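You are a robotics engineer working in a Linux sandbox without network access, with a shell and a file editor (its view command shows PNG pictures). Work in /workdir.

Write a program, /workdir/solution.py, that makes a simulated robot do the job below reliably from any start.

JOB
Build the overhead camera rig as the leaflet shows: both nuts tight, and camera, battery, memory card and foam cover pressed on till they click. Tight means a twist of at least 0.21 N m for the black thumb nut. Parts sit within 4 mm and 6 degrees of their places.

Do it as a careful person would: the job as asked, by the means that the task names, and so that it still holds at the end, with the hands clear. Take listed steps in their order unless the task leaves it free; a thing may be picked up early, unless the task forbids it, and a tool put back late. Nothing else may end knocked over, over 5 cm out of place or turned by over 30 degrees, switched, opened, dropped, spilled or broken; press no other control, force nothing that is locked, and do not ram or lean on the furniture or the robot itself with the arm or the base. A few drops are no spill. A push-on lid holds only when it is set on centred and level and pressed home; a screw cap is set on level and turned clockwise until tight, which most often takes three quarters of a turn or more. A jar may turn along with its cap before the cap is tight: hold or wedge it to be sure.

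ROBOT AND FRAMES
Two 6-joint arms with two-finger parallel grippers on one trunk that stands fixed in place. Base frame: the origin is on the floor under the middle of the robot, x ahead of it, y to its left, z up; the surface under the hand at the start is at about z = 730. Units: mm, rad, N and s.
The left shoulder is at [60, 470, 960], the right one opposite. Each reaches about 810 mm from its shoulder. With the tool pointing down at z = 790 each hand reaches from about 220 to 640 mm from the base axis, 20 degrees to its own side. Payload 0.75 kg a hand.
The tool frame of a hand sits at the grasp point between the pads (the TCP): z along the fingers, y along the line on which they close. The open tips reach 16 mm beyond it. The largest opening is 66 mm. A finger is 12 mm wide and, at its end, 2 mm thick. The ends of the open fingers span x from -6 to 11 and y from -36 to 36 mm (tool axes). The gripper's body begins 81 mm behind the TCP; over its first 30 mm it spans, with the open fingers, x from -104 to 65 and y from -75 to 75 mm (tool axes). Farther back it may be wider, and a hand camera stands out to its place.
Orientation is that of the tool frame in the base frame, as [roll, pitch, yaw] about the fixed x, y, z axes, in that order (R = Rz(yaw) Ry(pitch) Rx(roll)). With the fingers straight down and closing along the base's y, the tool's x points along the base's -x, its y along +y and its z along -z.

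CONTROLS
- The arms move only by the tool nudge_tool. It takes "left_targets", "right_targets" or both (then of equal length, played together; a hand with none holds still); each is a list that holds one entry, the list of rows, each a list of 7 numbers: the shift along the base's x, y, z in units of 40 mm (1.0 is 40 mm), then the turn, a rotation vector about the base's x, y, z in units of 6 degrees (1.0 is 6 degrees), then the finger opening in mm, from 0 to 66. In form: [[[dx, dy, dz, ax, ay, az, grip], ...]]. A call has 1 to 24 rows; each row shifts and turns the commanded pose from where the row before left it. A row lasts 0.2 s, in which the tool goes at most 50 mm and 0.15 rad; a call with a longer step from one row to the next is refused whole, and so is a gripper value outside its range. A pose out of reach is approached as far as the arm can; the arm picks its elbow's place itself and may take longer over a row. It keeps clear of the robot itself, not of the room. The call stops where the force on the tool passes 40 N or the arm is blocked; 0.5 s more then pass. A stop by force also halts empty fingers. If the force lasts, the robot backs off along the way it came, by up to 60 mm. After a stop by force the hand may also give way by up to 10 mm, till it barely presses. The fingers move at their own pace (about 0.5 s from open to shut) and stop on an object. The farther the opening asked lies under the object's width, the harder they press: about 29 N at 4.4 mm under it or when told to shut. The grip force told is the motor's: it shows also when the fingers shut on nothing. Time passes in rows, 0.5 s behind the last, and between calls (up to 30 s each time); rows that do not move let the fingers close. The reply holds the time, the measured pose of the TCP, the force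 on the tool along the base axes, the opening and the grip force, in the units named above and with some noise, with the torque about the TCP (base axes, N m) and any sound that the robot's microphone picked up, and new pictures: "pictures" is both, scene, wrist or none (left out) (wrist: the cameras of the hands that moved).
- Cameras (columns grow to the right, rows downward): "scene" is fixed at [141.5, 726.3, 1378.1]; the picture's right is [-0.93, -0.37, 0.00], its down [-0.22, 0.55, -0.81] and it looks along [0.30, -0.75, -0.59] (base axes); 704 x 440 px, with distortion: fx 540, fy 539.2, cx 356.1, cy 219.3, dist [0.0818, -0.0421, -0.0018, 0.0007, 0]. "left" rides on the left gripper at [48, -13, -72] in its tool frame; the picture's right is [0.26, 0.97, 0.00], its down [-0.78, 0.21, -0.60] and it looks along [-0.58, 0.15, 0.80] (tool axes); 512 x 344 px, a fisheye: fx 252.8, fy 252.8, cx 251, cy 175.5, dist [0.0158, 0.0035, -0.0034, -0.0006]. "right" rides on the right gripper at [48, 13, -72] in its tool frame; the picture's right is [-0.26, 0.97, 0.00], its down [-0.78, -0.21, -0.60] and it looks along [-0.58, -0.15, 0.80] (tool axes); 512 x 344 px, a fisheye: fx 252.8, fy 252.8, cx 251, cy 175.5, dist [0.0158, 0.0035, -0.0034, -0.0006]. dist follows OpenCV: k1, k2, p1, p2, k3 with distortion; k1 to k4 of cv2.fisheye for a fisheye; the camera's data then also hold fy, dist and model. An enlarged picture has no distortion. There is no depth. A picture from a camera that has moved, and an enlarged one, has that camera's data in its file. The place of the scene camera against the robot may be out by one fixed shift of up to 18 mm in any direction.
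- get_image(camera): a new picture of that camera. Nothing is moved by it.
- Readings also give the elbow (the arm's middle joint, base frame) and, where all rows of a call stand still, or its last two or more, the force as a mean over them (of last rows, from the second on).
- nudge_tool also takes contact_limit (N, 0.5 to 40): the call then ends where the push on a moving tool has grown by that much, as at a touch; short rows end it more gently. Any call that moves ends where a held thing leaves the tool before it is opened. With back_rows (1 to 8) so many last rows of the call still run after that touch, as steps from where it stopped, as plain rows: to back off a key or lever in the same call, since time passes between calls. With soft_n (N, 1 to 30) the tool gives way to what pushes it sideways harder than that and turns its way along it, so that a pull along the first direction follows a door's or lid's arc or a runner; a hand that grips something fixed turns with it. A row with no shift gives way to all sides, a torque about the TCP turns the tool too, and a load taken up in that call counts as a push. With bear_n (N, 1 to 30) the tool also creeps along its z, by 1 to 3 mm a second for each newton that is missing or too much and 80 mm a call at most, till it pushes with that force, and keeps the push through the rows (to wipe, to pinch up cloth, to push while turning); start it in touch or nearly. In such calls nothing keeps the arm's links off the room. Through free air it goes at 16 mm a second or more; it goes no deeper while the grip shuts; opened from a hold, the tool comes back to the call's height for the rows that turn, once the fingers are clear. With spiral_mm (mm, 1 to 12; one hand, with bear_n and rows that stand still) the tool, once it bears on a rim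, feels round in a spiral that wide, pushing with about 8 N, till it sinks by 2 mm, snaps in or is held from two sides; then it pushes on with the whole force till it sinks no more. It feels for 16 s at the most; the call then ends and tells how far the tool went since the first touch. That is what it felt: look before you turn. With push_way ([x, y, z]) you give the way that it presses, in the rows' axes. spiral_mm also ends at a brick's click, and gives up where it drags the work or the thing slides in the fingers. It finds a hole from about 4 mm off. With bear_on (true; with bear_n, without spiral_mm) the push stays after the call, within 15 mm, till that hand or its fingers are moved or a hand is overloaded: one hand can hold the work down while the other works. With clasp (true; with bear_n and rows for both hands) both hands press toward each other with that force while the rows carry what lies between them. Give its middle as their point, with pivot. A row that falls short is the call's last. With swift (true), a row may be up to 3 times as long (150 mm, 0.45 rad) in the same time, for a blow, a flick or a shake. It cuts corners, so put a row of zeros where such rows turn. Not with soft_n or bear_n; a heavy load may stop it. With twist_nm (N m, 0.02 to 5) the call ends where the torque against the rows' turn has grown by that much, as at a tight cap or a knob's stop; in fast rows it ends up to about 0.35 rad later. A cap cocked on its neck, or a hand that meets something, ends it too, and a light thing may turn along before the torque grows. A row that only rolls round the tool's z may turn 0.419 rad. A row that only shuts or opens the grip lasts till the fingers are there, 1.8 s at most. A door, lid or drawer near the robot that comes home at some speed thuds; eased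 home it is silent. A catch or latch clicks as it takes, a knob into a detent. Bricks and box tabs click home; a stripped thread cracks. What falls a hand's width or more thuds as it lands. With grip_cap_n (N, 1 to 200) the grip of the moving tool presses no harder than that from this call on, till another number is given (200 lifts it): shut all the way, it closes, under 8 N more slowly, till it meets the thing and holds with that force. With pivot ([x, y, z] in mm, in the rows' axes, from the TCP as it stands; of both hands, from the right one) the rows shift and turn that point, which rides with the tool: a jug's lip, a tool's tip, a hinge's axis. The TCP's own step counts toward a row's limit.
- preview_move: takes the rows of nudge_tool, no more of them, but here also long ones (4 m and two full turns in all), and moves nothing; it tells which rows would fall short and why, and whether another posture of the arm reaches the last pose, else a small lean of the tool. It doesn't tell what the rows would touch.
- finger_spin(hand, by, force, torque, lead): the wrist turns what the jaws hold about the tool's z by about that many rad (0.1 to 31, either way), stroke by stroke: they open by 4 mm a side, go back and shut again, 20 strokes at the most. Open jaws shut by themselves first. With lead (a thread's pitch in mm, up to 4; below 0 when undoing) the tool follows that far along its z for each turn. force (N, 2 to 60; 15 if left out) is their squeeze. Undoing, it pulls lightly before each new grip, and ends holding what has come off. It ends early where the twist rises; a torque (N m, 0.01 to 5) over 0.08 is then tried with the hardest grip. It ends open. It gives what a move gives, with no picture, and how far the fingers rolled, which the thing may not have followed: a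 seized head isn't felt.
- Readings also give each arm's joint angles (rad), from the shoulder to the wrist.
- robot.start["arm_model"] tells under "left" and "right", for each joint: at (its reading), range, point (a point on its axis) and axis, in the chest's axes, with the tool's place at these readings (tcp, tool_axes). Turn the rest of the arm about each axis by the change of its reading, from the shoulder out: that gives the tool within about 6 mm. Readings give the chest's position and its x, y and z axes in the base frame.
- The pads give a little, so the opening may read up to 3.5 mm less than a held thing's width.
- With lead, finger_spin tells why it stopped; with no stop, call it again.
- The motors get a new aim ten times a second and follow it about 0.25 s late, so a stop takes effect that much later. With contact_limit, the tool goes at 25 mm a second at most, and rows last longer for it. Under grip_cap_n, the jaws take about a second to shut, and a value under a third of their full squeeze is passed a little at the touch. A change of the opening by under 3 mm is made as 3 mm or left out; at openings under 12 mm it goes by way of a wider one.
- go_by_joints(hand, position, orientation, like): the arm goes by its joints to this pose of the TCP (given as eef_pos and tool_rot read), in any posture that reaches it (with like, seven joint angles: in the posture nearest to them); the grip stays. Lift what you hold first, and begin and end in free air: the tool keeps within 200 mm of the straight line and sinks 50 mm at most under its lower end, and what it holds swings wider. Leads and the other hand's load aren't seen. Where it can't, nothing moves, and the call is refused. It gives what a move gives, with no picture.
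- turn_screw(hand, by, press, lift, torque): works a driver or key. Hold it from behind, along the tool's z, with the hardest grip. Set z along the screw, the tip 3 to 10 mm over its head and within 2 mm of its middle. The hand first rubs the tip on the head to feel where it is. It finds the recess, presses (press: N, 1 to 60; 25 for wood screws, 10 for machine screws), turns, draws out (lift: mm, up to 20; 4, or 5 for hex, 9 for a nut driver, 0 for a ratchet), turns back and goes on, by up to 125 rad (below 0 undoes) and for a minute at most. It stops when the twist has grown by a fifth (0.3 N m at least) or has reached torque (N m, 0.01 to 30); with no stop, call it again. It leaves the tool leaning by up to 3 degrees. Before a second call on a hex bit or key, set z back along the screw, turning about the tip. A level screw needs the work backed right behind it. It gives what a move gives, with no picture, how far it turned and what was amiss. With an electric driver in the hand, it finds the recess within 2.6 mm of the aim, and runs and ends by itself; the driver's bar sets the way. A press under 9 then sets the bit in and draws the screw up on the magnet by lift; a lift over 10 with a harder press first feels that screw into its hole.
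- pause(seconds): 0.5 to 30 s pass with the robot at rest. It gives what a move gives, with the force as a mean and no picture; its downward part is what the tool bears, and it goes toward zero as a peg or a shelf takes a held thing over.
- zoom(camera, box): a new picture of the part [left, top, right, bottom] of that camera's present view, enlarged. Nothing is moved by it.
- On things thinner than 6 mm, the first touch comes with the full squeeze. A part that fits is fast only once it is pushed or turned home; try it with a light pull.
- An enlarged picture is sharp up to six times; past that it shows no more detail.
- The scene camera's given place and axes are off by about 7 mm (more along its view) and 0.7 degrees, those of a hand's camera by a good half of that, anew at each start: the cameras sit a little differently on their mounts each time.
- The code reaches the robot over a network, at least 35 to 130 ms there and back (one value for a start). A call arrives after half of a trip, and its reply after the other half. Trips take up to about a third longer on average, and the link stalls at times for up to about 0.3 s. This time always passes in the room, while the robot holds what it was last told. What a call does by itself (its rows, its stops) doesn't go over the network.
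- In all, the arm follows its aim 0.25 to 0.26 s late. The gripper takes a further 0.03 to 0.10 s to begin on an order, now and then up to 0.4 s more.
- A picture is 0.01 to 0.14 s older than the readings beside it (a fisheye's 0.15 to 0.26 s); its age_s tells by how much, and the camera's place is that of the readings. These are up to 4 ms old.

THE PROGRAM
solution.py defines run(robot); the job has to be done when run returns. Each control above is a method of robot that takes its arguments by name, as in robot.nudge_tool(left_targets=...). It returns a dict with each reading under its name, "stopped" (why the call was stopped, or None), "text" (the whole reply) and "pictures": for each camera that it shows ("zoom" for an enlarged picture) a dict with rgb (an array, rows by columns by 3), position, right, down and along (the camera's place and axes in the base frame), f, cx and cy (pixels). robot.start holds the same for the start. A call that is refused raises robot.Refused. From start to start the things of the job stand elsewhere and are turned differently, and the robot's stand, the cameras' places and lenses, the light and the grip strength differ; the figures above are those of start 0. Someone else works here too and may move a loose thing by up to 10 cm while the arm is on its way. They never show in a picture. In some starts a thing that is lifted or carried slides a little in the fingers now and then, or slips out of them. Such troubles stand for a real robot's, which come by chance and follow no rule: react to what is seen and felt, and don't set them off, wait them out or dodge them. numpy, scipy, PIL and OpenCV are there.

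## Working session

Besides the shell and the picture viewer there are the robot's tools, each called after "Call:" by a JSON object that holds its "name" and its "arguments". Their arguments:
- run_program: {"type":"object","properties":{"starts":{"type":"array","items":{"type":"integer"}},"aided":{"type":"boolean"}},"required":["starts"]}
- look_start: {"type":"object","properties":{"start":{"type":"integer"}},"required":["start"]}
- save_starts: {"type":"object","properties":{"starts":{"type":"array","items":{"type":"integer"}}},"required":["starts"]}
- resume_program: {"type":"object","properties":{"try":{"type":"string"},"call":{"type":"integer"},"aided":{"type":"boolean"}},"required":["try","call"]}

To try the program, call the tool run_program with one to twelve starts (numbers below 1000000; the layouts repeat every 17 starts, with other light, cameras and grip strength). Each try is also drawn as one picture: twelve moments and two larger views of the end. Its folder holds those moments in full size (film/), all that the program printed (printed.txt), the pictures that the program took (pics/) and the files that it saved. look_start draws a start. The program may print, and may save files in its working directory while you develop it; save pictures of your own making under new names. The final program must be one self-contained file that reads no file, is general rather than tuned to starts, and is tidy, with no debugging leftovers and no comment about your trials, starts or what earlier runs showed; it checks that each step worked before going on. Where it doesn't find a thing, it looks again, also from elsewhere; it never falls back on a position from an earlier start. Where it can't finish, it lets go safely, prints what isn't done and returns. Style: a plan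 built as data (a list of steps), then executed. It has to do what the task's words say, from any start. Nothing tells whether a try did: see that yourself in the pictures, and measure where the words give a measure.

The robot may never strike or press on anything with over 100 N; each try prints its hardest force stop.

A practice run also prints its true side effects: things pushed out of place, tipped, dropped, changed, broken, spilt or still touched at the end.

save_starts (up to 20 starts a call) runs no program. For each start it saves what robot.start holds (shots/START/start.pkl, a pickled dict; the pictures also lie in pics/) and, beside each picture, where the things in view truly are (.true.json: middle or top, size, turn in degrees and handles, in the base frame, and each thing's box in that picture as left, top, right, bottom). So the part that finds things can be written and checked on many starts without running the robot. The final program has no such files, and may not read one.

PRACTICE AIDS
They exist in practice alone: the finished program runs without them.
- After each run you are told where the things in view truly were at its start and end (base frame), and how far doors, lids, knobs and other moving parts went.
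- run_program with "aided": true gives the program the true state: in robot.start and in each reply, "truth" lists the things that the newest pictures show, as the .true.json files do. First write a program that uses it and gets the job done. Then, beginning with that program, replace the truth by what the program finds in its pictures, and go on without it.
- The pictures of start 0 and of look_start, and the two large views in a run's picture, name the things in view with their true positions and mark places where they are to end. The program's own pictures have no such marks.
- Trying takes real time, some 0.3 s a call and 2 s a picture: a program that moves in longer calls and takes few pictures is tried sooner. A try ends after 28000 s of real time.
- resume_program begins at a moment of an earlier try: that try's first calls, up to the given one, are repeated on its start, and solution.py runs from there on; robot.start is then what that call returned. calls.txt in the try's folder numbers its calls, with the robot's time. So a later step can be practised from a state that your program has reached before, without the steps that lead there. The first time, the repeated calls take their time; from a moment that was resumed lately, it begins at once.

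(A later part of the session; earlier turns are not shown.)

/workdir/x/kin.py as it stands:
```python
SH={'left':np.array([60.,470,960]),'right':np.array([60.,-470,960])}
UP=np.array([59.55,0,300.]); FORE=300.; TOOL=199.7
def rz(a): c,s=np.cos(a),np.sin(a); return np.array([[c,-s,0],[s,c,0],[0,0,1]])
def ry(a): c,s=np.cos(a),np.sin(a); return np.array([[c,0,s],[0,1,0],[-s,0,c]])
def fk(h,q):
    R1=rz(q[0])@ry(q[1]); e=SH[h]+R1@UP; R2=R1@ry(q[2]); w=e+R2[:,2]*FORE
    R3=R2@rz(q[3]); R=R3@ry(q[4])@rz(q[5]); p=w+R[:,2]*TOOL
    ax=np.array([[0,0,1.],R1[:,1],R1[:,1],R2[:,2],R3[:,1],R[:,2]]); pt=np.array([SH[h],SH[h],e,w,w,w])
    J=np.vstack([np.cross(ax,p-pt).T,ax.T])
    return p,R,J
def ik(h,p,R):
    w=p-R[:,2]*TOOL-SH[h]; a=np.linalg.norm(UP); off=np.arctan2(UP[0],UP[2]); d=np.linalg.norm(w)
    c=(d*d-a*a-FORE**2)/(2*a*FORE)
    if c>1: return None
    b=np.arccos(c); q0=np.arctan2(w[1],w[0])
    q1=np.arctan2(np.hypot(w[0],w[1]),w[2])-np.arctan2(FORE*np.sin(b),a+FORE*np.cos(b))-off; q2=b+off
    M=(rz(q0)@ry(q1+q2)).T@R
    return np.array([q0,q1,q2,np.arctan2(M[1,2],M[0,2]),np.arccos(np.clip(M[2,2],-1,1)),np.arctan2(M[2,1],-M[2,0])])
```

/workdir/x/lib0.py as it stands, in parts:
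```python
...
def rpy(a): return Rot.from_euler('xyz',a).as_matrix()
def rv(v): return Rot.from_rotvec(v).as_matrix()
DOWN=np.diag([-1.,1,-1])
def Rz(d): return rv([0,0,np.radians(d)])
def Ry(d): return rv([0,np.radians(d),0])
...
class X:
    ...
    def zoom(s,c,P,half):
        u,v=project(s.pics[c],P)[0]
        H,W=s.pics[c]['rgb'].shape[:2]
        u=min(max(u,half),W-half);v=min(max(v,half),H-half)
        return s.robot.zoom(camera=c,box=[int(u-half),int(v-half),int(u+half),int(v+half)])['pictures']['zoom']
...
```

```bash
cd /workdir; cat > x/a1.py <<'E'
exec(open('x/lib0.py').read()); exec(open('x/kin.py').read())
from scipy.optimize import least_squares
np.set_printoptions(precision=1,suppress=True,linewidth=200)
def grav(h,q):
    s2=np.sin(q[1]+q[2]); J=fk(h,q)[2]
    return J[2]/1000
for s in (3,4,9):
    L=pickle.load(open(f'runs/009_start{s}/log.pkl','rb'))
    for h in ('right','left'):
        st=L[0]['start']; R0=rpy(st[h+'_tool_rot'])
        es=[e for e in L[1:] if e['h']==h]
        q=np.array([ik(h,np.array(e['r'][h+'_eef_pos']),rpy(e['r'][h+'_tool_rot'])) for e in es])
        G=np.array([grav(h,a) for a in q])
        def model(x):
            qc=np.array([ik(h,e['C'][0]+x[:3],e['C'][1]@rv(x[3:6]/1e3)) for e in es])
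            d=x[6:12]/1e3; sag=x[12:18]/1e3*G
            pr=np.clip(q[:-1],qc[1:]+sag[1:]-d,qc[1:]+sag[1:]+d)
            return (q[1:]-pr)*1e3,qc
        f=least_squares(lambda x:np.r_[model(x)[0].ravel(),x[12:]*.01],np.r_[np.zeros(6),[2,12,8,2,3,2],np.zeros(6)],loss='soft_l1',f_scale=2)
        r,qc=model(f.x)
        print(s,h,'d0',f.x[:3],'r0',f.x[3:6],'exp',Rot.from_matrix(R0.T@DOWN).as_rotvec()*1e3,'dead',f.x[6:12],'sag',f.x[12:],'res',r.std(0))
        if s==3 and h=='right':
            for i in range(1,24): print((q[i]-q[i-1])*1e3,(qc[i]-q[i])*1e3,r[i-1])
E
python3 x/a1.py
```

```text
3 right d0 [-0.5 -0.6  6.6] r0 [-12.4 -14.1   2.6] exp [ -9.6 -11.    5.6] dead [ 1.9 13.7  6.4  2.7  5.8  3.4] sag [ -0.  -38.6 -17.8 -16.4 -31.    0. ] res [2.1 3.3 5.9 2.5 4.  3.3]
[-0.1  0.8 -1.6  0.   0.8 -0.2] [  0.8  -5.7 -12.4  -5.6  -7.8   4.4] [-0.1 -0.6  0.1  2.7  1.  -1. ]
[ -8.7   9.1   0.5 -12.1 -35.   -4.9] [ -0.2  -3.  -11.   -4.9  -4.7  -1.2] [-1.7 -3.6  0.5  2.  -2.3 -2.2]
[  5.4   1.   26.1  45.6 -74.1 -61.9] [  3.8 -21.2   0.4   2.7  -8.   -4.9] [-1.9  1.  -0.2 -0.2  0.7  1.5]
[ 105.     1.8   37.4 -280.3   22.5  608.2] [ 0.9 -9.9 -3.3 -1.2  5.7  4.6] [ 1.   1.8  3.7 -2.4 -1.  -1.1]
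[ 0.1  1.2 -1.5 -0.4  2.2  0.2] [  0.8 -11.1  -1.8  -0.8   3.5   4.4] [ 0.1  1.2 -1.5 -0.4  1.2 -1. ]
[ -3.   32.6  21.2  24.8 -15.1 -59. ] [-4.2 -4.5 -1.2  2.  -3.7 -2.7] [ 2.3 -1.8  1.8 -0.2 -2.9 -0.7]
[  1.5  -1.1 -51.6 -45.6  14.5  21.1] [  5.2 -40.2  -8.   -6.7   0.2   3.9] [-3.4  6.1 -4.3  3.   4.5 -0.5]
[  -17.9   -75.7     7.3   366.6   285.  -1271.5] [  4.9 -23.2 -13.1   0.2   7.1   2.5] [-6.8 -8.6  7.3  2.5 -1.2 -5.9]
[ 0.6 -1.3  1.1 -1.1 -1.7  0.8] [  4.3 -21.9 -14.2   1.3   8.8   1.7] [-2.4 -1.3  2.6 -1.1 -2.9  0.8]
[-10.3   0.8  -6.4  33.7  -1.5 -51.5] [-2.  -7.6  0.2  4.3 -3.  -6.2] [ 0.1  0.8 -6.4 -1.5 -1.5  2.8]
[  8.4  -0.4   4.7 -18.  -40.9   0.4] [  3.6 -30.9  10.6  -5.5 -13.6   3.9] [-1.7 -0.4 -9.6  3.   7.7 -0.4]
[ 115.6  120.4   88.3 -400.9 -287.1  913.8] [ 0.6 -6.7 -8.1 -5.7 -7.6  3.7] [ 1.2  0.7  9.   2.1  1.4 -0.3]
[-0.   0.9 -1.6  0.1  0.6 -0.3] [ 0.7 -7.7 -6.5 -5.8 -8.2  4. ] [-0.   0.9 -1.6  2.2  2.  -0.6]
[ -0.3  14.7  -0.3  -6.1 -29.2  24.2] [-2.8 -5.5 -4.4  0.3 -8.  -0.9] [ 0.9 -0.7 -0.3 -3.9  1.8  4.3]
[-19.8   1.1  40.5 -50.4 -73.3  -1. ] [ -0.3 -10.4  -0.  -10.8  -5.2   5.8] [-1.6  1.1  0.9  7.1 -1.1 -2.4]
[ -240.2   357.6  -719.    438.    428.5 -1011.6] [  1.5  -3.2 -20.6   3.4  10.   -3.4] [-3.4 -5.8  8.6 -0.7 -4.7 -0. ]
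[ 0.1  0.4 -0.7 -0.   0.4  0.1] [  1.4  -3.6 -19.9   3.4   9.7  -3.6] [ 0.1 -5.4  7.9 -0.7 -4.4  0.1]
[-17.4   6.1 -34.6  68.2 -29.6   1.6] [ -2.3 -26.8   2.5   0.7  -7.8   0.4] [  0.4   6.1 -14.7   2.2   1.2   1.6]
[-25.2  13.2  31.6 -71.8  20.1   2.1] [  1.2 -22.9  10.   -2.6  -6.1   1.6] [-3.1 13.2 -9.2 -0.  11.4  1.8]
[ 322.2 -416.5  811.4 -367.1 -362.9 1353.8] [  3.5 -30.9  -6.5  -2.2   5.9   5. ] [ -1.6  -1.4   7.9  -1.3 -11.7  -1.6]
[-0.1 -0.4  0.3  0.   0.  -0.2] [  3.6 -30.6  -6.8  -2.3   5.9   5.2] [-1.7 -0.4  0.3  0.  -0.2 -1.7]
[-22.   -2.6 -22.7 -28.8  13.5  16.4] [  0.3 -17.3 -18.4  -3.6   6.5   4.7] [-2.2 -2.6  6.9 -0.1 -0.9 -1.2]
[ 18.4 -35.6  28.   29.2 -57.2  20.2] [ -0.6 -31.7  -1.1   6.6  -6.1   0.6] [ 2.5 -1.   2.2 -4.8 -0.1  2.8]
3 left d0 [-1.  -0.2 12.9] r0 [ 18.  -16.2   0.7] exp [ 13.6 -10.   -3.7] dead [ 0.9 16.4  7.9  2.2  3.8  4. ] sag [ -0.  -54.4 -13.1 -53.8   2.9   0. ] res [1.7 3.2 4.8 2.4 4.2 3.1]
4 right d0 [0.1 0.2 8. ] r0 [-12.2 -13.3   0.8] exp [-10.6 -10.    3.6] dead [ 2.2 16.2  8.7  2.5  4.9  3.7] sag [ -0.  -48.3  -3.5 -32.5   9.7   0. ] res [2.4 4.6 8.2 2.5 5.5 3. ]
4 left d0 [-0.9  0.4  7.5] r0 [15.3 -9.5  1.6] exp [14.6 -7.  -1.6] dead [-0.5 15.   6.5  2.1  2.   3.1] sag [ -0.  -35.3 -28.1 -60.4 -31.5   0. ] res [2.4 4.1 7.5 2.5 5.1 3.4]
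9 right d0 [0.4 0.4 6.5] r0 [-15.2 -10.2  -0.2] exp [-12.6  -9.    3.6] dead [ 1.6 16.1  7.8  2.5  5.5  4.1] sag [  0.  -45.8 -13.8 -44.4 -21.4   0. ] res [2.  4.5 5.7 2.3 3.2 3. ]
9 left d0 [-0.5  0.2  6.4] r0 [ 16.2 -11.4   1.5] exp [ 14.6 -10.   -3.7] dead [ 1.1 14.1  5.7  2.6  3.6  3.4] sag [ -0.  -34.7 -24.4 -69.2 -49.    0. ] res [1.8 3.8 5.2 2.4 3.6 3. ]
```

```bash
cd /workdir
mkdir -p src; cat > src/a_geom.py <<'E'
import itertools

import cv2
import numpy as np
from scipy.spatial.transform import Rotation

cv2.setNumThreads(1)


# ---------------------------------------------------------------- poses (4 x 4 matrices, mm)

def pose(p=(0, 0, 0), R=None):
    T = np.eye(4)
    T[:3, 3] = p
    if R is not None:
        T[:3, :3] = R
    return T


def shift(x=0.0, y=0.0, z=0.0):
    return pose((x, y, z))


def turn(axis, degrees):
    """A turn about the x, y or z axis."""
    i = 'xyz'.index(axis)
    j, k = (i + 1) % 3, (i + 2) % 3
    c, s = np.cos(np.radians(degrees)), np.sin(np.radians(degrees))
    T = np.eye(4)
    T[j, j], T[j, k], T[k, j], T[k, k] = c, -s, s, c
    return T


def inv(T):
    return pose(-T[:3, :3].T @ T[:3, 3], T[:3, :3].T)


def carry(T, points):
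    return np.asarray(points, float) @ T[:3, :3].T + T[:3, 3]


def rotation(vector):
    return cv2.Rodrigues(np.array(vector, float))[0]


def rotvec(R):
    return Rotation.from_matrix(R[:3, :3]).as_rotvec()


def moved(T, d):
    """T shifted by d[:3] and turned about its own origin by the rotation vector d[3:]."""
    return pose(T[:3, 3] + d[:3], rotation(d[3:]) @ T[:3, :3])


def gap(A, B):
    """The six numbers d for which moved(A, d) is B."""
    return np.r_[B[:3, 3] - A[:3, 3], rotvec(B[:3, :3] @ A[:3, :3].T)]


def yaw_of(T):
    return np.degrees(np.arctan2(T[1, 0] - T[0, 1], T[0, 0] + T[1, 1]))


def lean_of(T):
    return np.degrees(np.arccos(np.clip(T[2, 2], -1, 1)))


def upright(T):
    return pose(T[:3, 3]) @ turn('z', yaw_of(T))


def norm(v, axis=None):
    return np.linalg.norm(v, axis=axis)


def unit(v):
    v = np.asarray(v, float)
    return v / (np.linalg.norm(v, axis=-1, keepdims=True) + 1e-12)


DOWN = turn('y', 180)
E
cat > src/b_mesh.py <<'E'


# ---------------------------------------------------------------- shapes

def rect(sx, sy, z, x=0.0, y=0.0):
    return np.array([(x + a * sx / 2, y + b * sy / 2, z) for a, b in ((1, 1), (-1, 1), (-1, -1), (1, -1))])


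def circle(r, z, x=0.0, y=0.0, n=32):
    a = np.arange(n) * 2 * np.pi / n
    r = r * (1 + (np.pi / n) ** 2 / 3)
    return np.c_[x + r * np.cos(a), y + r * np.sin(a), np.full(n, float(z))]


def box(sx, sy, z0, z1, x=0.0, y=0.0):
    return [rect(0, 0, z0, x, y), rect(sx, sy, z0, x, y), rect(sx, sy, z1, x, y), rect(0, 0, z1, x, y)]


def stack(*levels, x=0.0, y=0.0):
    """Rectangles (sx, sy, z), listed from the bottom up the outside and then down the inside."""
    return [rect(sx, sy, z, x, y) for sx, sy, z in levels]


def lathe(*levels, x=0.0, y=0.0, n=32):
    """Circles (r, z), listed from the bottom up the outside and then down the inside."""
    return [circle(r, z, x, y, n) for r, z in levels]


class Shape:
    """A body made of lofts (lists of rings): its triangles, and sample points on its edges."""

    def __init__(self, *lofts, spacing=1.0):
        self.lofts = [np.array(loft, float) for loft in lofts]
        triangles, edges = [], []
        for v in self.lofts:
            w = np.roll(v, -1, 1)
            normal = np.cross(w[1:] - v[:-1], v[1:] - w[:-1])
            normal = unit(normal)
            triangles += [np.stack(t, 2).reshape(-1, 3, 3) for t in ((v[:-1], w[:-1], w[1:]), (v[:-1], w[1:], v[1:]))]
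            before = np.concatenate([normal[-1:] if np.allclose(v[0], v[-1]) else -normal[:1], normal])
            after = np.concatenate([normal, -normal[-1:]])
            last = len(v) - np.allclose(v[0], v[-1])
            edges.append(np.stack([v, w, before, after], 2)[:last].reshape(-1, 4, 3))
            edges.append(np.stack([v[:-1], v[1:], np.roll(normal, 1, 1), normal], 2).reshape(-1, 4, 3))
        t = np.concatenate(triangles)
        self.triangles = t[norm(np.cross(t[:, 1] - t[:, 0], t[:, 2] - t[:, 0]), 1) > 1e-6]
        e = np.concatenate(edges)
        length, bend = norm(e[:, 1] - e[:, 0], 1), (e[:, 2] * e[:, 3]).sum(1)
        keep = (length > 0.3) & (bend < 0.9995)
        e, length, bend = e[keep], length[keep], bend[keep]
        count = np.ceil(length / spacing).astype(int)
        k = np.repeat(np.arange(len(e)), count)
        along = (np.arange(len(k)) - np.repeat(np.cumsum(count) - count, count) + 0.5) / count[k]
        self.tangent = unit(e[k, 1] - e[k, 0])
        self.points = e[k, 0] + along[:, None] * (e[k, 1] - e[k, 0])
        self.sides = e[k, 2:]
        self.sharp = bend[k] < 0.88
        corners = self.triangles.reshape(-1, 3)
        self.low, self.high = corners.min(0), corners.max(0)
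        self.centre = (self.low + self.high) / 2
        self.corners = np.array(list(itertools.product(*zip(self.low, self.high))))


def hidden(points, triangles, slack=0.6):
    """Which points lie behind any of the triangles, all in the camera's frame."""
    a, b, c = triangles[:, 0], triangles[:, 1], triangles[:, 2]
    planes = np.stack([np.cross(b, c), np.cross(c, a), np.cross(a, b)])
    volume = (planes[0] * a).sum(1)
    front = volume < -1e-6
    planes = (planes[:, front] / volume[front, None]).astype(np.float32)
    nearer = (points - slack * unit(points)).astype(np.float32)
    u, v, w = (nearer @ p.T for p in planes)
    return ((np.minimum(np.minimum(u, v), w) > 1e-5) & (u + v + w > 1)).any(1)
E
cat > src/c_pic.py <<'E'


# ---------------------------------------------------------------- fitting shapes to pictures

class Picture:
    """An undistorted picture. Poses here are in the camera's frame: x right, y down, z along."""

    def __init__(self, data):
        self.rgb = np.ascontiguousarray(data['rgb'])
        self.f, self.middle = data['f'], np.array([data['cx'], data['cy']])
        self.size = np.array(self.rgb.shape[1::-1])
        self.tone = cv2.GaussianBlur(np.sqrt(self.rgb.astype(np.float32) + 12) * 16, (0, 0), 0.8)
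        self.screens = np.zeros((0, 3, 3))

    def project(self, points):
        return self.f * points[..., :2] / np.maximum(points[..., 2:], 1.0) + self.middle

    def rays(self, pixels):
        xy = (np.asarray(pixels, float) - self.middle) / self.f
        return np.concatenate([xy, np.ones_like(xy[..., :1])], -1)

    def inside(self, pixels, margin=3):
        return ((pixels > margin) & (pixels < self.size - 1 - margin)).all(-1)

    def sample(self, image, pixels):
        flat = pixels.reshape(len(pixels), -1, 2).astype(np.float32)
        values = cv2.remap(image, flat, None, cv2.INTER_LINEAR, borderMode=cv2.BORDER_REPLICATE)
        return values.reshape(pixels.shape[:-1] + image.shape[2:])

    def outline(self, shape, T, most=500, screened=True):
        """Indices of the shape's edge points that show in the picture."""
        eye = inv(T)[:3, 3]
        facing = np.einsum('nij,nj->ni', shape.sides, unit(eye - shape.points))
        front = facing > 0
        edge = (front[:, 0] != front[:, 1]) | (shape.sharp & (facing.min(1) > 0.03))
        points = carry(T, shape.points)
        k = np.flatnonzero(edge & (points[:, 2] > 15) & self.inside(self.project(points)))
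        if len(k) > 2 * most:
            k = k[np.linspace(0, len(k) - 1, 2 * most).astype(int)]
        k = k[~hidden(points[k], carry(T, shape.triangles))]
        if screened and len(self.screens):
            k = k[~hidden(points[k], self.screens, 1.5)]
        return k[np.linspace(0, len(k) - 1, min(most, len(k))).astype(int)]

    def linearise(self, shape, T, k):
        """Pixels and normals of edge points, and how far they move across their edge as T moves."""
        P, along = carry(T, shape.points[k]), shape.tangent[k] @ T[:3, :3].T
        plane = np.cross(P, along)
        plane /= norm(plane[:, :2], 1)[:, None] + 1e-9
        pull = plane * (self.f / P[:, 2:])
        return self.project(P), plane[:, :2], np.c_[pull, np.cross(P - T[:3, 3], pull)]

    def profiles(self, pixels, normals, reach):
        """Edge strength across each edge, at whole pixels from -reach to reach."""
        steps = np.arange(-reach - 1, reach + 2)[None, :, None, None]
        aside = np.array([-2.0, 0, 2])[None, None, :, None]
        n = normals[:, None, None]
        tone = self.sample(self.tone, pixels[:, None, None] + steps * n + aside * n[..., ::-1] * (1, -1)).mean(2)
        return norm(tone[:, 2:] - tone[:, :-2], 2) / 2

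    def edges_near(self, pixels, normals, reach):
        """For each point the offset of the likeliest edge within reach, and how clear it is (0 to 1)."""
        g = self.profiles(pixels, normals, int(np.ceil(reach)) + 1)
        left, mid, right = g[:, :-2], g[:, 1:-1], g[:, 2:]
        offset = np.arange(mid.shape[1]) - mid.shape[1] // 2 + np.clip(
            (right - left) / (2 * np.maximum(2 * mid - left - right, 1e-6)), -0.5, 0.5)
        clear = mid ** 2 / (mid ** 2 + FAINT_EDGE ** 2) * ((mid >= left) & (mid >= right))
        best = np.argmax(clear * mid ** 0.25 * np.exp(-(offset / reach) ** 2), 1)
        rows = np.arange(len(g))
        return offset[rows, best], clear[rows, best]


FAINT_EDGE = 2.0
E
cat > dev.py <<'E'
"""dev helpers"""
import glob,pickle,json,sys,time
import numpy as np, cv2
np.set_printoptions(precision=2,suppress=True,linewidth=200)
def load(names,g):
    for n in names: exec(compile(open(n).read(),n,'exec'),g)
def cam_of(d):
    T=np.eye(4); R=np.array([d['right'],d['down'],d['along']]).T; u,s,v=np.linalg.svd(R); T[:3,:3]=u@v; T[:3,3]=d['position']; return T
def draw(pic,items,scale=1,bright=1.0):
    im=cv2.resize(np.clip(255*(pic.rgb[...,::-1]/255.)**(1/bright),0,255).astype(np.uint8),None,fx=scale,fy=scale,interpolation=cv2.INTER_CUBIC)
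    for n,(sh,T) in enumerate(items):
        k=pic.outline(sh,T,900); P=sh.points[k]@T[:3,:3].T+T[:3,3]
        for u,v in (pic.project(P)+.5)*scale-.5: 
            if 0<=u<im.shape[1]-1 and 0<=v<im.shape[0]-1: im[int(round(v)),int(round(u))]=[(0,255,0),(255,0,255),(0,255,255),(255,255,0)][n%4]
    return im
def grid(ims,cols,out='v/m1.png',scale=1):
    ims=[cv2.resize(i,None,fx=scale,fy=scale,interpolation=cv2.INTER_AREA) for i in ims]
    h=max(i.shape[0] for i in ims); w=max(i.shape[1] for i in ims)
    M=np.zeros(((len(ims)+cols-1)//cols*h,cols*w,3),np.uint8)
    for k,i in enumerate(ims): M[k//cols*h:k//cols*h+i.shape[0],k%cols*w:k%cols*w+i.shape[1]]=i
    cv2.imwrite(out,M)
def flip(im): return cv2.rotate(im,cv2.ROTATE_180)
E
cat > x/a2.py <<'E'
from dev import *
load(['src/a_geom.py','src/b_mesh.py','src/c_pic.py'],globals())
def foot(t=10,s=36,h=22,d=150,r=40,c=15,w=1.5):
    return Shape(box(124,344,0,t),*[stack((s,s,t),(s,s,55),(h,h,55),(h,h,t),y=y) for y in(-d,d)],lathe((r+w/2,t+.01),(r-w/2,t+.01),n=48),box(2*c,w,t,t+.01),box(w,2*c,t,t+.01))
L=[e for e in pickle.load(open('runs/009_start3/log.pkl','rb')) if 'pic' in e]
F=foot(); ims=[]
for e in L[0:32:6]:
    pic=Picture(e['pic']); T=inv(cam_of(e['pic']))@shift(518,-70,742); ims.append(flip(draw(pic,[(F,T)])))
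grid(ims,3)
E
PYTHONPATH=. python3 x/a2.py
```

```text
Traceback (most recent call last):
  File "/workdir/x/a2.py", line 1, in <module>
    from dev import *
  File "/workdir/dev.py", line 3, in <module>
    import numpy as np, cv2
ModuleNotFoundError: No module named 'cv2'
```

View /workdir/v/m1.png

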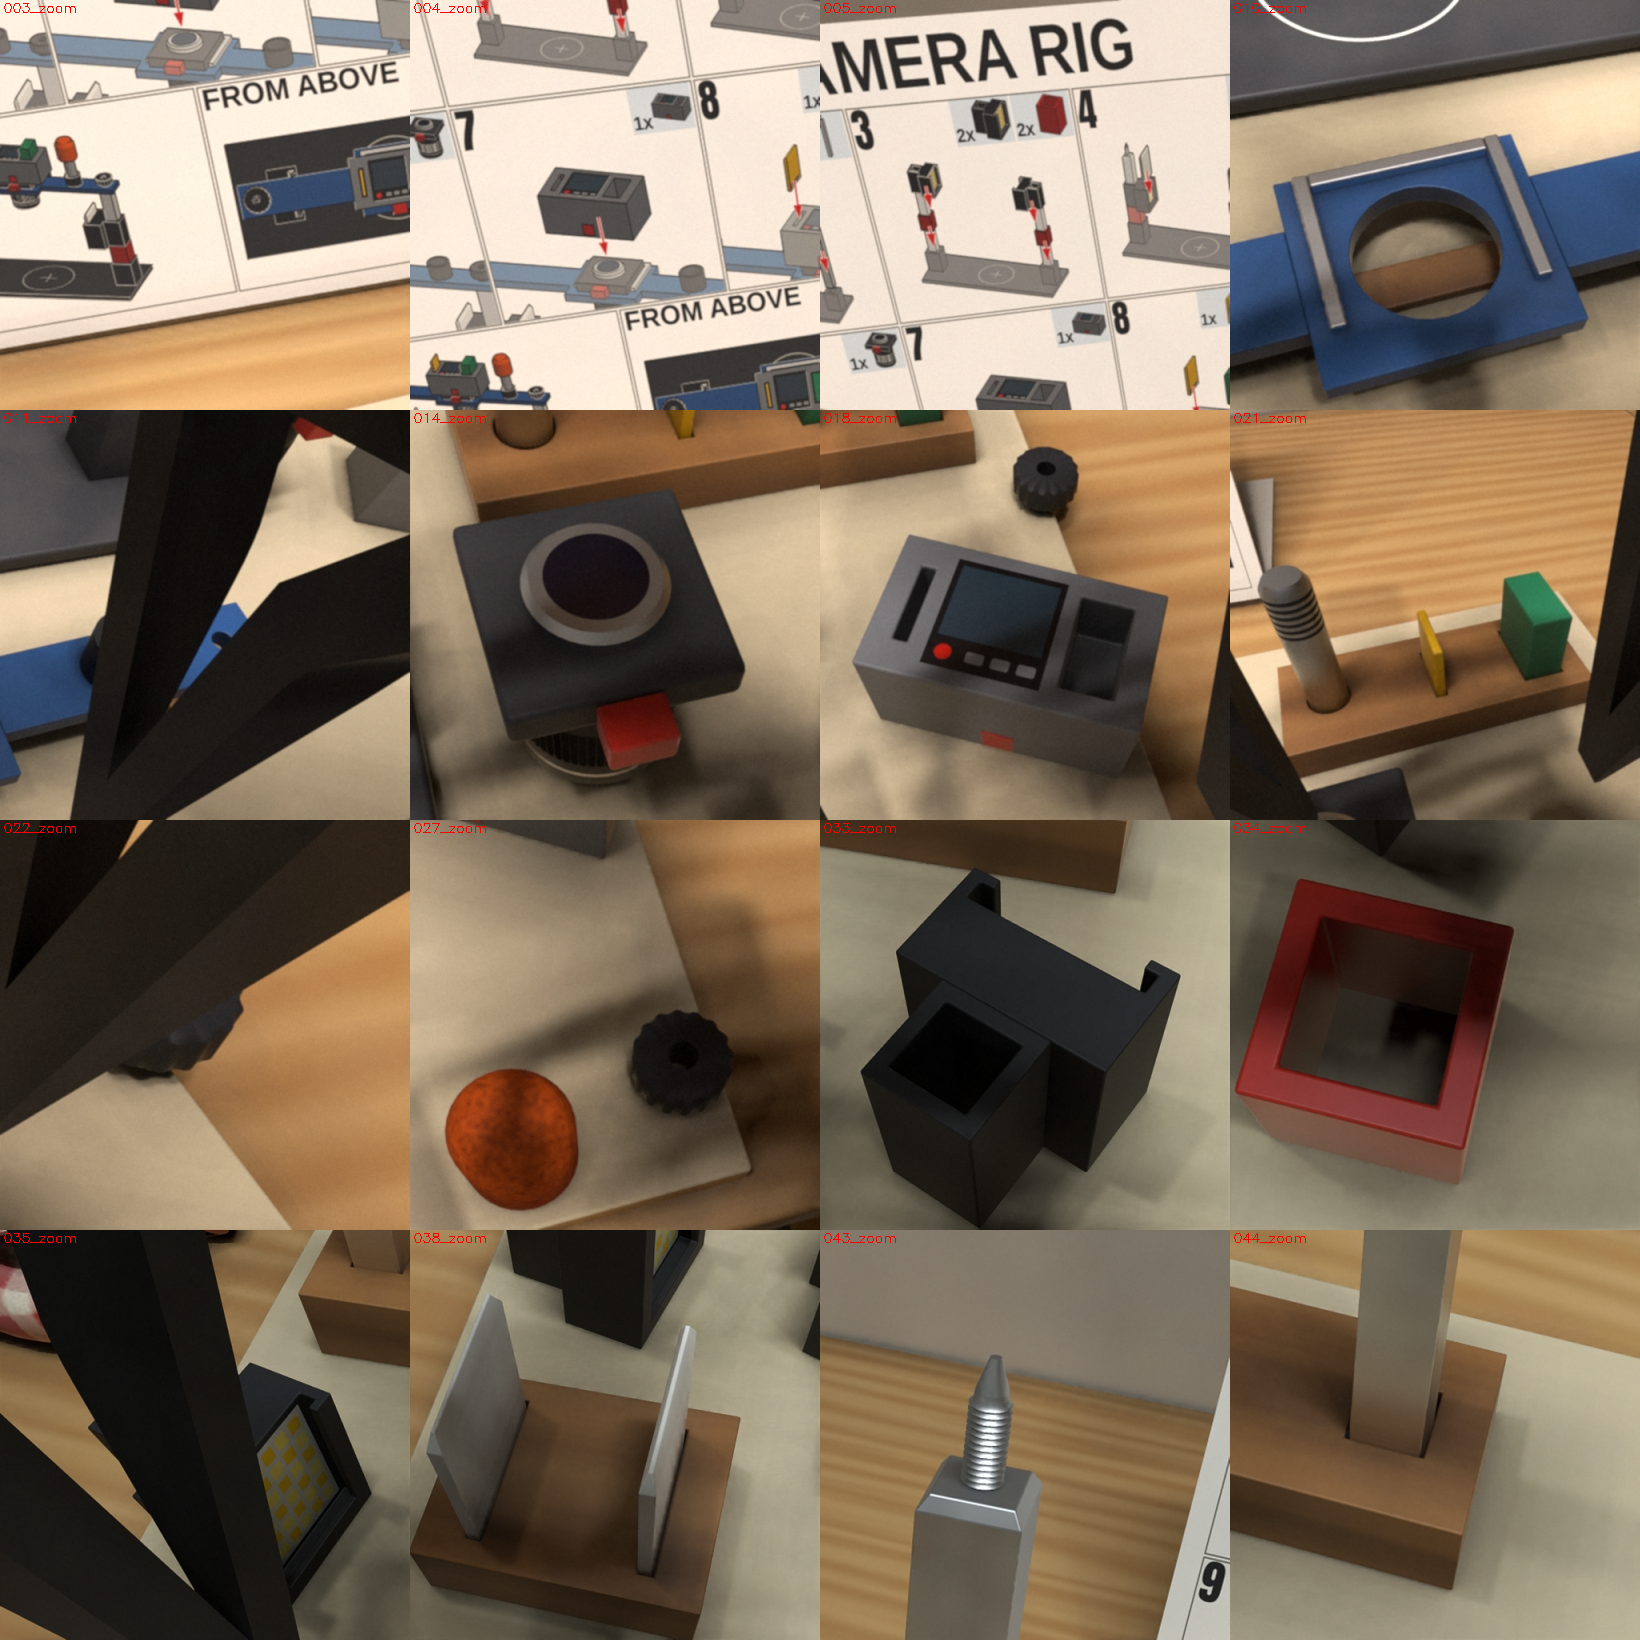

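```bash
cd /workdir; cat > py <<'E'
#!/bin/bash
cd /workdir; PYTHONPATH=$PYTHONPATH:/workdir OPENBLAS_NUM_THREADS=1 exec python3 "$@"
E
chmod +x py; rm v/m1.png; ./py x/a2.py
```

```text
(no output)
```

View /workdir/v/m1.png

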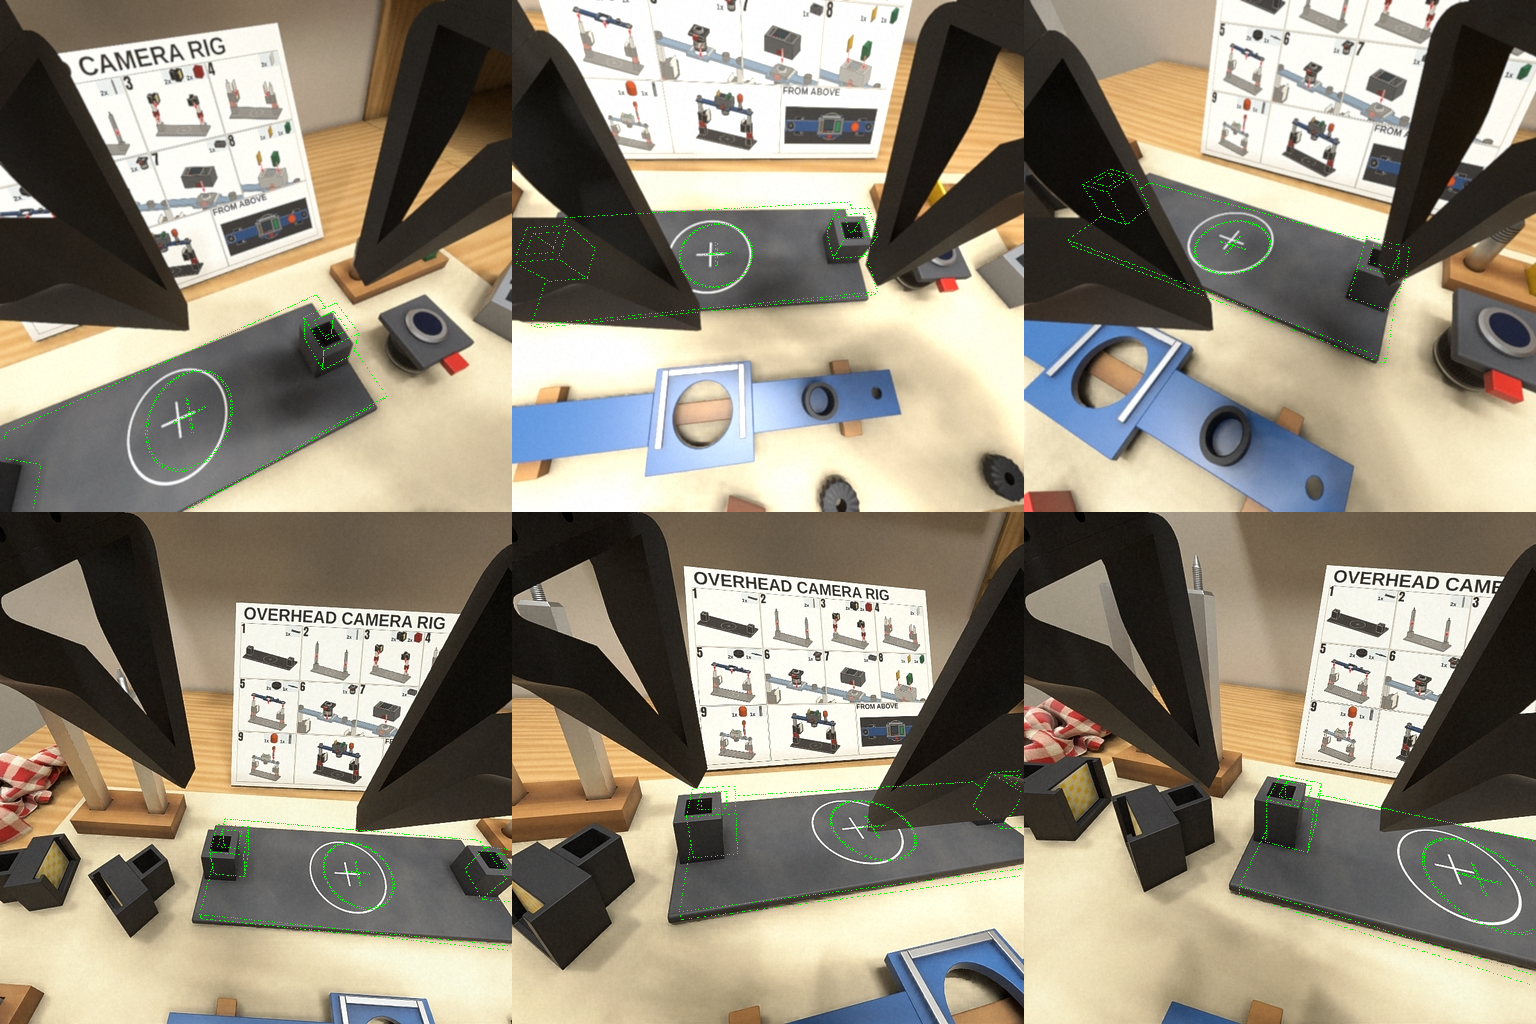

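```bash
cd /workdir; cat > x/e1.py <<'E'
def run(robot):
    x=X(robot); L=[]
    C={h:(x.pose(h)[0]+[0,0,7],DOWN) for h in ('left','right')}
    def cmd(h,p,R,g=66,hold=1):
        p=np.array(p,float); p0,R0=C[h]; d=p-p0; w=Rot.from_matrix(R@R0.T).as_rotvec()
        n=int(max(np.linalg.norm(d)/45,np.linalg.norm(w)/0.14))+1
        x.rows(h,[list(d/n/40)+list(np.degrees(w)/n/6)+[g]]*n+[[0,0,0,0,0,0,g]]*hold); C[h]=(p,R)
        if x.r['stopped']: print(x.r['stopped'])
    def keep(tag,h,z): L.append({'tag':tag,'h':h,'pic':z,'r':{k:v for k,v in x.r.items() if k not in('pictures',)}})
    sc=robot.start['pictures']['scene']
    if abs(sc['position'][0]-141.5)<1:
        cmd('left',[200,150,1100],DOWN)
        cmd('left',[480,480,1150],DOWN)
        P=np.array([380,-30,1000.]); v=P-sc['position']; v/=np.linalg.norm(v)
        z=np.array([0,0,-1.]); z-=v*(v@z); z/=np.linalg.norm(z)
        for k,xx in enumerate((np.cross(z,v),-np.cross(z,v),v)):
            if xx[0]>0.5: continue
            R=np.c_[xx,np.cross(z,xx),z]
            for g in (66,0):
                cmd('right',P,R,g,3)
                keep('grip','scene',x.zoom('scene',P-z*40,60))
                if g: keep('grip','scene',x.zoom('scene',P-z*130,120))
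        for h,y in(('right',-120),('left',120)):
            cmd('right',[300,-300,1050],DOWN)
            cmd(h,[330,y,900],Ry(10)@DOWN)
            for g in (66,44,22,0):
                cmd(h,*C[h],g,4); keep('finger',h,robot.zoom(camera=h,box=[86,2,426,342])['pictures']['zoom'])
        pickle.dump(L,open('log.pkl','wb')); return
    T={}
    for t in robot.start['truth']: T.setdefault(t['name'],[]).append(t)
    def look(tag,h,P,size,dirs,dist=170):
        s=1 if h=='left' else -1
        for az,el in dirs:
            R=Rz(az)@Ry(el-47)@DOWN
            al=R@np.array([-.42,s*.15,.9]); al/=np.linalg.norm(al)
            cam=np.array(P)-al*dist; p=cam-R@np.array([48,-s*13,-72.]); q=ik(h,p,R)
            if q is None or q[2]<0.4 or abs(q[5])>3 or p[2]<835: print('skip',tag,az,el); continue
            cmd(h,p+[0,0,6],R)
            c=dict(robot.start['pictures'][h]); pm,Rm=x.pose(h); p0,R0=np.array(robot.start[h+'_eef_pos']),rpy(robot.start[h+'_tool_rot'])
            c['position']=pm+Rm@R0.T@(c['position']-p0)
            for k in('right','down','along'): c[k]=Rm@R0.T@c[k]
            x.pics[h]=c
            keep(tag,h,x.zoom(h,P,min(170,253*np.arctan((size+22)/dist))))
    D=[(0,60),(0,35),(45,50),(-45,50),(80,45),(-80,45)]
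    def c(n,i=0): return np.array(T[n][i]['centre'])
    cmd('left',[280,380,1080],DOWN)
    b=c('camera bridge')
    look('bridge','right',b,50,D[:4]); look('bridge','right',b+[0,-125,0],50,D[:5]); look('bridge','right',b,150,D[:4],260)
    look('lens','right',c('camera lens'),40,D)
    look('camera','right',c('film camera'),50,D)
    look('tray','right',c('microphone')+[0,-50,-5],75,[(0,50),(30,40),(-30,40),(0,30),(-60,40)],200)
    look('nut','right',c('black thumb nut'),15,D[:3],150)
    foam=[t for t in x.r['truth'] if t['name']=='foam cover']
    for az in (0,):
        look('foam','right',[330,-340,761],60,D[:4],170)
    cmd('right',[280,-380,1080],DOWN)
    i=int(np.argmin([t['centre'][1] for t in T['light panel']]))
    cmd('left',[380,200,950],DOWN)
    look('panel','left',c('light panel',i),40,D[:4],160)
    look('sleeve','left',c('spacer sleeve',0),20,D[:3],150)
    look('diff','left',(c('diffuser',0)+c('diffuser',1))/2,50,D[:5],180)
    cmd('left',[380,200,1000],DOWN)
    pp=(c('rig post',0)+c('rig post',1))/2
    look('postfoot','left',pp-[0,0,80],60,[(0,40),(-25,30)],260)
    look('post','left',pp,110,[(0,10),(-25,20)],270)
    look('posttop','left',pp+[0,-40,85],20,[(0,0),(-25,25),(20,25)],170)
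    pickle.dump(L,open('log.pkl','wb'))
E
cat x/lib0.py x/kin.py x/e1.py > solution.py
```

```text
(no output)
```

Call:
{"name": "run_program", "arguments": {"starts": [0,3], "aided": true}}

```text
start 0: the program ran to its end; ended at 39 s after 32 calls; force stops 0; side effects: none; picture: runs/010_start0/film.png
truly, at the start (base frame, mm): rig foot middle [506.0, -33.0, 769.0], turned 89.0 degrees; rig post middle [574.0, 312.0, 854.0], turned -89.0 degrees; spacer sleeve middle [391.0, 206.0, 760.0], turned -89.0 degrees; light panel middle [458.0, 220.0, 767.0], turned -21.0 degrees; diffuser middle [348.0, 328.0, 778.0], turned -89.0 degrees; rig post middle [575.0, 232.0, 854.0], turned -89.0 degrees; spacer sleeve middle [275.0, 187.0, 760.0], turned 23.0 degrees; light panel middle [457.0, 325.0, 767.0], turned -101.0 degrees; diffuser middle [349.0, 278.0, 778.0], turned -89.0 degrees; camera bridge middle [361.0, -22.0, 769.0], turned -89.0 degrees; camera lens middle [480.0, -255.0, 773.0], turned -89.0 degrees; microphone middle [586.0, -258.0, 784.0], turned -89.0 degrees; black thumb nut middle [309.0, -400.0, 750.0], turned -77.0 degrees; film camera middle [436.0, -369.0, 763.0], turned -119.0 degrees; camera battery middle [588.0, -358.0, 771.0], turned -89.0 degrees; memory card middle [587.0, -308.0, 767.0], turned -89.0 degrees
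truly, at the end (base frame, mm): rig foot middle [506.0, -33.0, 769.0], turned 89.0 degrees; rig post middle [574.0, 312.0, 854.0], turned -89.0 degrees; spacer sleeve middle [391.0, 206.0, 760.0], turned -89.0 degrees; light panel middle [458.0, 220.0, 767.0], turned -21.0 degrees; diffuser middle [348.0, 328.0, 778.0], turned -89.0 degrees; rig post middle [575.0, 232.0, 854.0], turned -89.0 degrees; spacer sleeve middle [275.0, 187.0, 760.0], turned 23.0 degrees; light panel middle [457.0, 325.0, 767.0], turned -101.0 degrees; diffuser middle [349.0, 278.0, 778.0], turned -89.0 degrees; camera bridge middle [361.0, -22.0, 769.0], turned -89.0 degrees; camera lens middle [480.0, -255.0, 773.0], turned -89.0 degrees; microphone middle [586.0, -258.0, 784.0], turned -89.0 degrees; black thumb nut middle [309.0, -400.0, 750.0], turned -77.0 degrees; black thumb nut middle [533.0, -407.0, 750.0], turned 0.0 degrees; film camera middle [436.0, -369.0, 763.0], turned -119.0 degrees; camera battery middle [588.0, -358.0, 771.0], turned -89.0 degrees

start 3: the program ran to its end; ended at 131 s after 100 calls; force stops 0; side effects: none; picture: runs/010_start3/film.png
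truly, at the start (base frame, mm): rig foot middle [518.0, -70.0, 769.0], turned -90.0 degrees; rig post middle [588.0, 260.0, 854.0], turned -90.0 degrees; spacer sleeve middle [284.0, -42.0, 760.0], turned 157.0 degrees; light panel middle [482.0, 164.0, 767.0], turned 142.0 degrees; diffuser middle [363.0, 281.0, 778.0], turned -90.0 degrees; rig post middle [588.0, 180.0, 854.0], turned -90.0 degrees; spacer sleeve middle [290.0, -98.0, 760.0], turned 158.0 degrees; light panel middle [487.0, 282.0, 767.0], turned -76.0 degrees; diffuser middle [363.0, 231.0, 778.0], turned -90.0 degrees; camera bridge middle [368.0, -70.0, 769.0], turned -90.0 degrees; camera lens middle [482.0, -305.0, 773.0], turned -90.0 degrees; microphone middle [588.0, -310.0, 784.0], turned -90.0 degrees; black thumb nut middle [297.0, -174.0, 750.0], turned 136.0 degrees; black thumb nut middle [296.0, -320.0, 750.0], turned 163.0 degrees; film camera middle [480.0, -451.0, 763.0], turned 111.0 degrees; camera battery middle [588.0, -410.0, 771.0], turned -90.0 degrees
truly, at the end (base frame, mm): rig foot middle [518.0, -70.0, 769.0], turned -90.0 degrees; rig post middle [581.0, 259.0, 854.0], turned -104.0 degrees; spacer sleeve middle [284.0, -42.0, 760.0], turned 157.0 degrees; light panel middle [482.0, 164.0, 767.0], turned 142.0 degrees; diffuser middle [363.0, 281.0, 778.0], turned -90.0 degrees; rig post middle [571.0, 182.0, 854.0], turned -104.0 degrees; spacer sleeve middle [290.0, -98.0, 760.0], turned 158.0 degrees; light panel middle [487.0, 282.0, 767.0], turned -76.0 degrees; diffuser middle [363.0, 231.0, 778.0], turned -90.0 degrees; camera bridge middle [368.0, -70.0, 769.0], turned -90.0 degrees; camera lens middle [482.0, -305.0, 773.0], turned -90.0 degrees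; microphone middle [588.0, -310.0, 784.0], turned -90.0 degrees; black thumb nut middle [297.0, -174.0, 750.0], turned 136.0 degrees; black thumb nut middle [296.0, -320.0, 750.0], turned 163.0 degrees; film camera middle [480.0, -451.0, 763.0], turned 111.0 degrees; camera battery middle [588.0, -410.0, 771.0], turned -90.0 degrees
skip nut 0 60
skip nut 0 35
skip nut 45 50
skip foam 0 35
skip panel 0 35
skip sleeve 0 60
skip sleeve 0 35
skip sleeve 45 50
```

```bash
cd /workdir; cat > x/a3.py <<'E'
from dev import *
L=pickle.load(open('runs/010_start0/log.pkl','rb'))
print([(e['tag'],e['pic']['rgb'].shape) for e in L])
def br(i): return (255*(i[...,::-1]/255.)**0.55).astype(np.uint8)
grid([br(e['pic']['rgb']) for e in L if e['tag']=='grip'],3,'v/m1.png')
grid([br(e['pic']['rgb']) for e in L if e['tag']=='finger'][:4],2,'v/m2.png')
E
./py x/a3.py
```

```text
[('grip', (442, 704, 3)), ('grip', (442, 704, 3)), ('grip', (442, 704, 3)), ('grip', (442, 704, 3)), ('grip', (442, 704, 3)), ('grip', (442, 704, 3)), ('finger', (512, 512, 3)), ('finger', (512, 512, 3)), ('finger', (512, 512, 3)), ('finger', (512, 512, 3)), ('finger', (512, 512, 3)), ('finger', (512, 512, 3)), ('finger', (512, 512, 3)), ('finger', (512, 512, 3))]
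```

View /workdir/v/m1.png

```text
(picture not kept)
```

```bash
cd /workdir
cp x/e1.py x/e_parts.py; python3 - <<'E'
s=open('x/e1.py').read()
a=s.index("    if abs(sc['position'][0]-141.5)<1:")
s=s[:a]+'''    cmd('right',[250,-380,1080],DOWN)
    P=np.array([400,110,930.]); v=P-sc['position']; v/=np.linalg.norm(v)
    z=np.array([0,0,-1.]); z-=v*(v@z); z/=np.linalg.norm(z)
    for k,xx in enumerate((np.cross(z,v),-np.cross(z,v),v,-v)):
        if xx[0]>0.5: continue
        R=np.c_[xx,np.cross(z,xx),z]
        q=ik('left',P,R); print(q)
        if q is None or abs(q[5])>3 or q[4]>2.19: continue
        for g in (66,0):
            cmd('left',P,R,g,3)
            keep('grip','scene',x.zoom('scene',P-z*55,62))
        keep('grip','scene',x.zoom('scene',P-z*130,130))
    pickle.dump(L,open('log.pkl','wb'))
'''
open('x/e1.py','w').write(s)
E
cat x/lib0.py x/kin.py x/e1.py > solution.py
```

```text
(no output)
```

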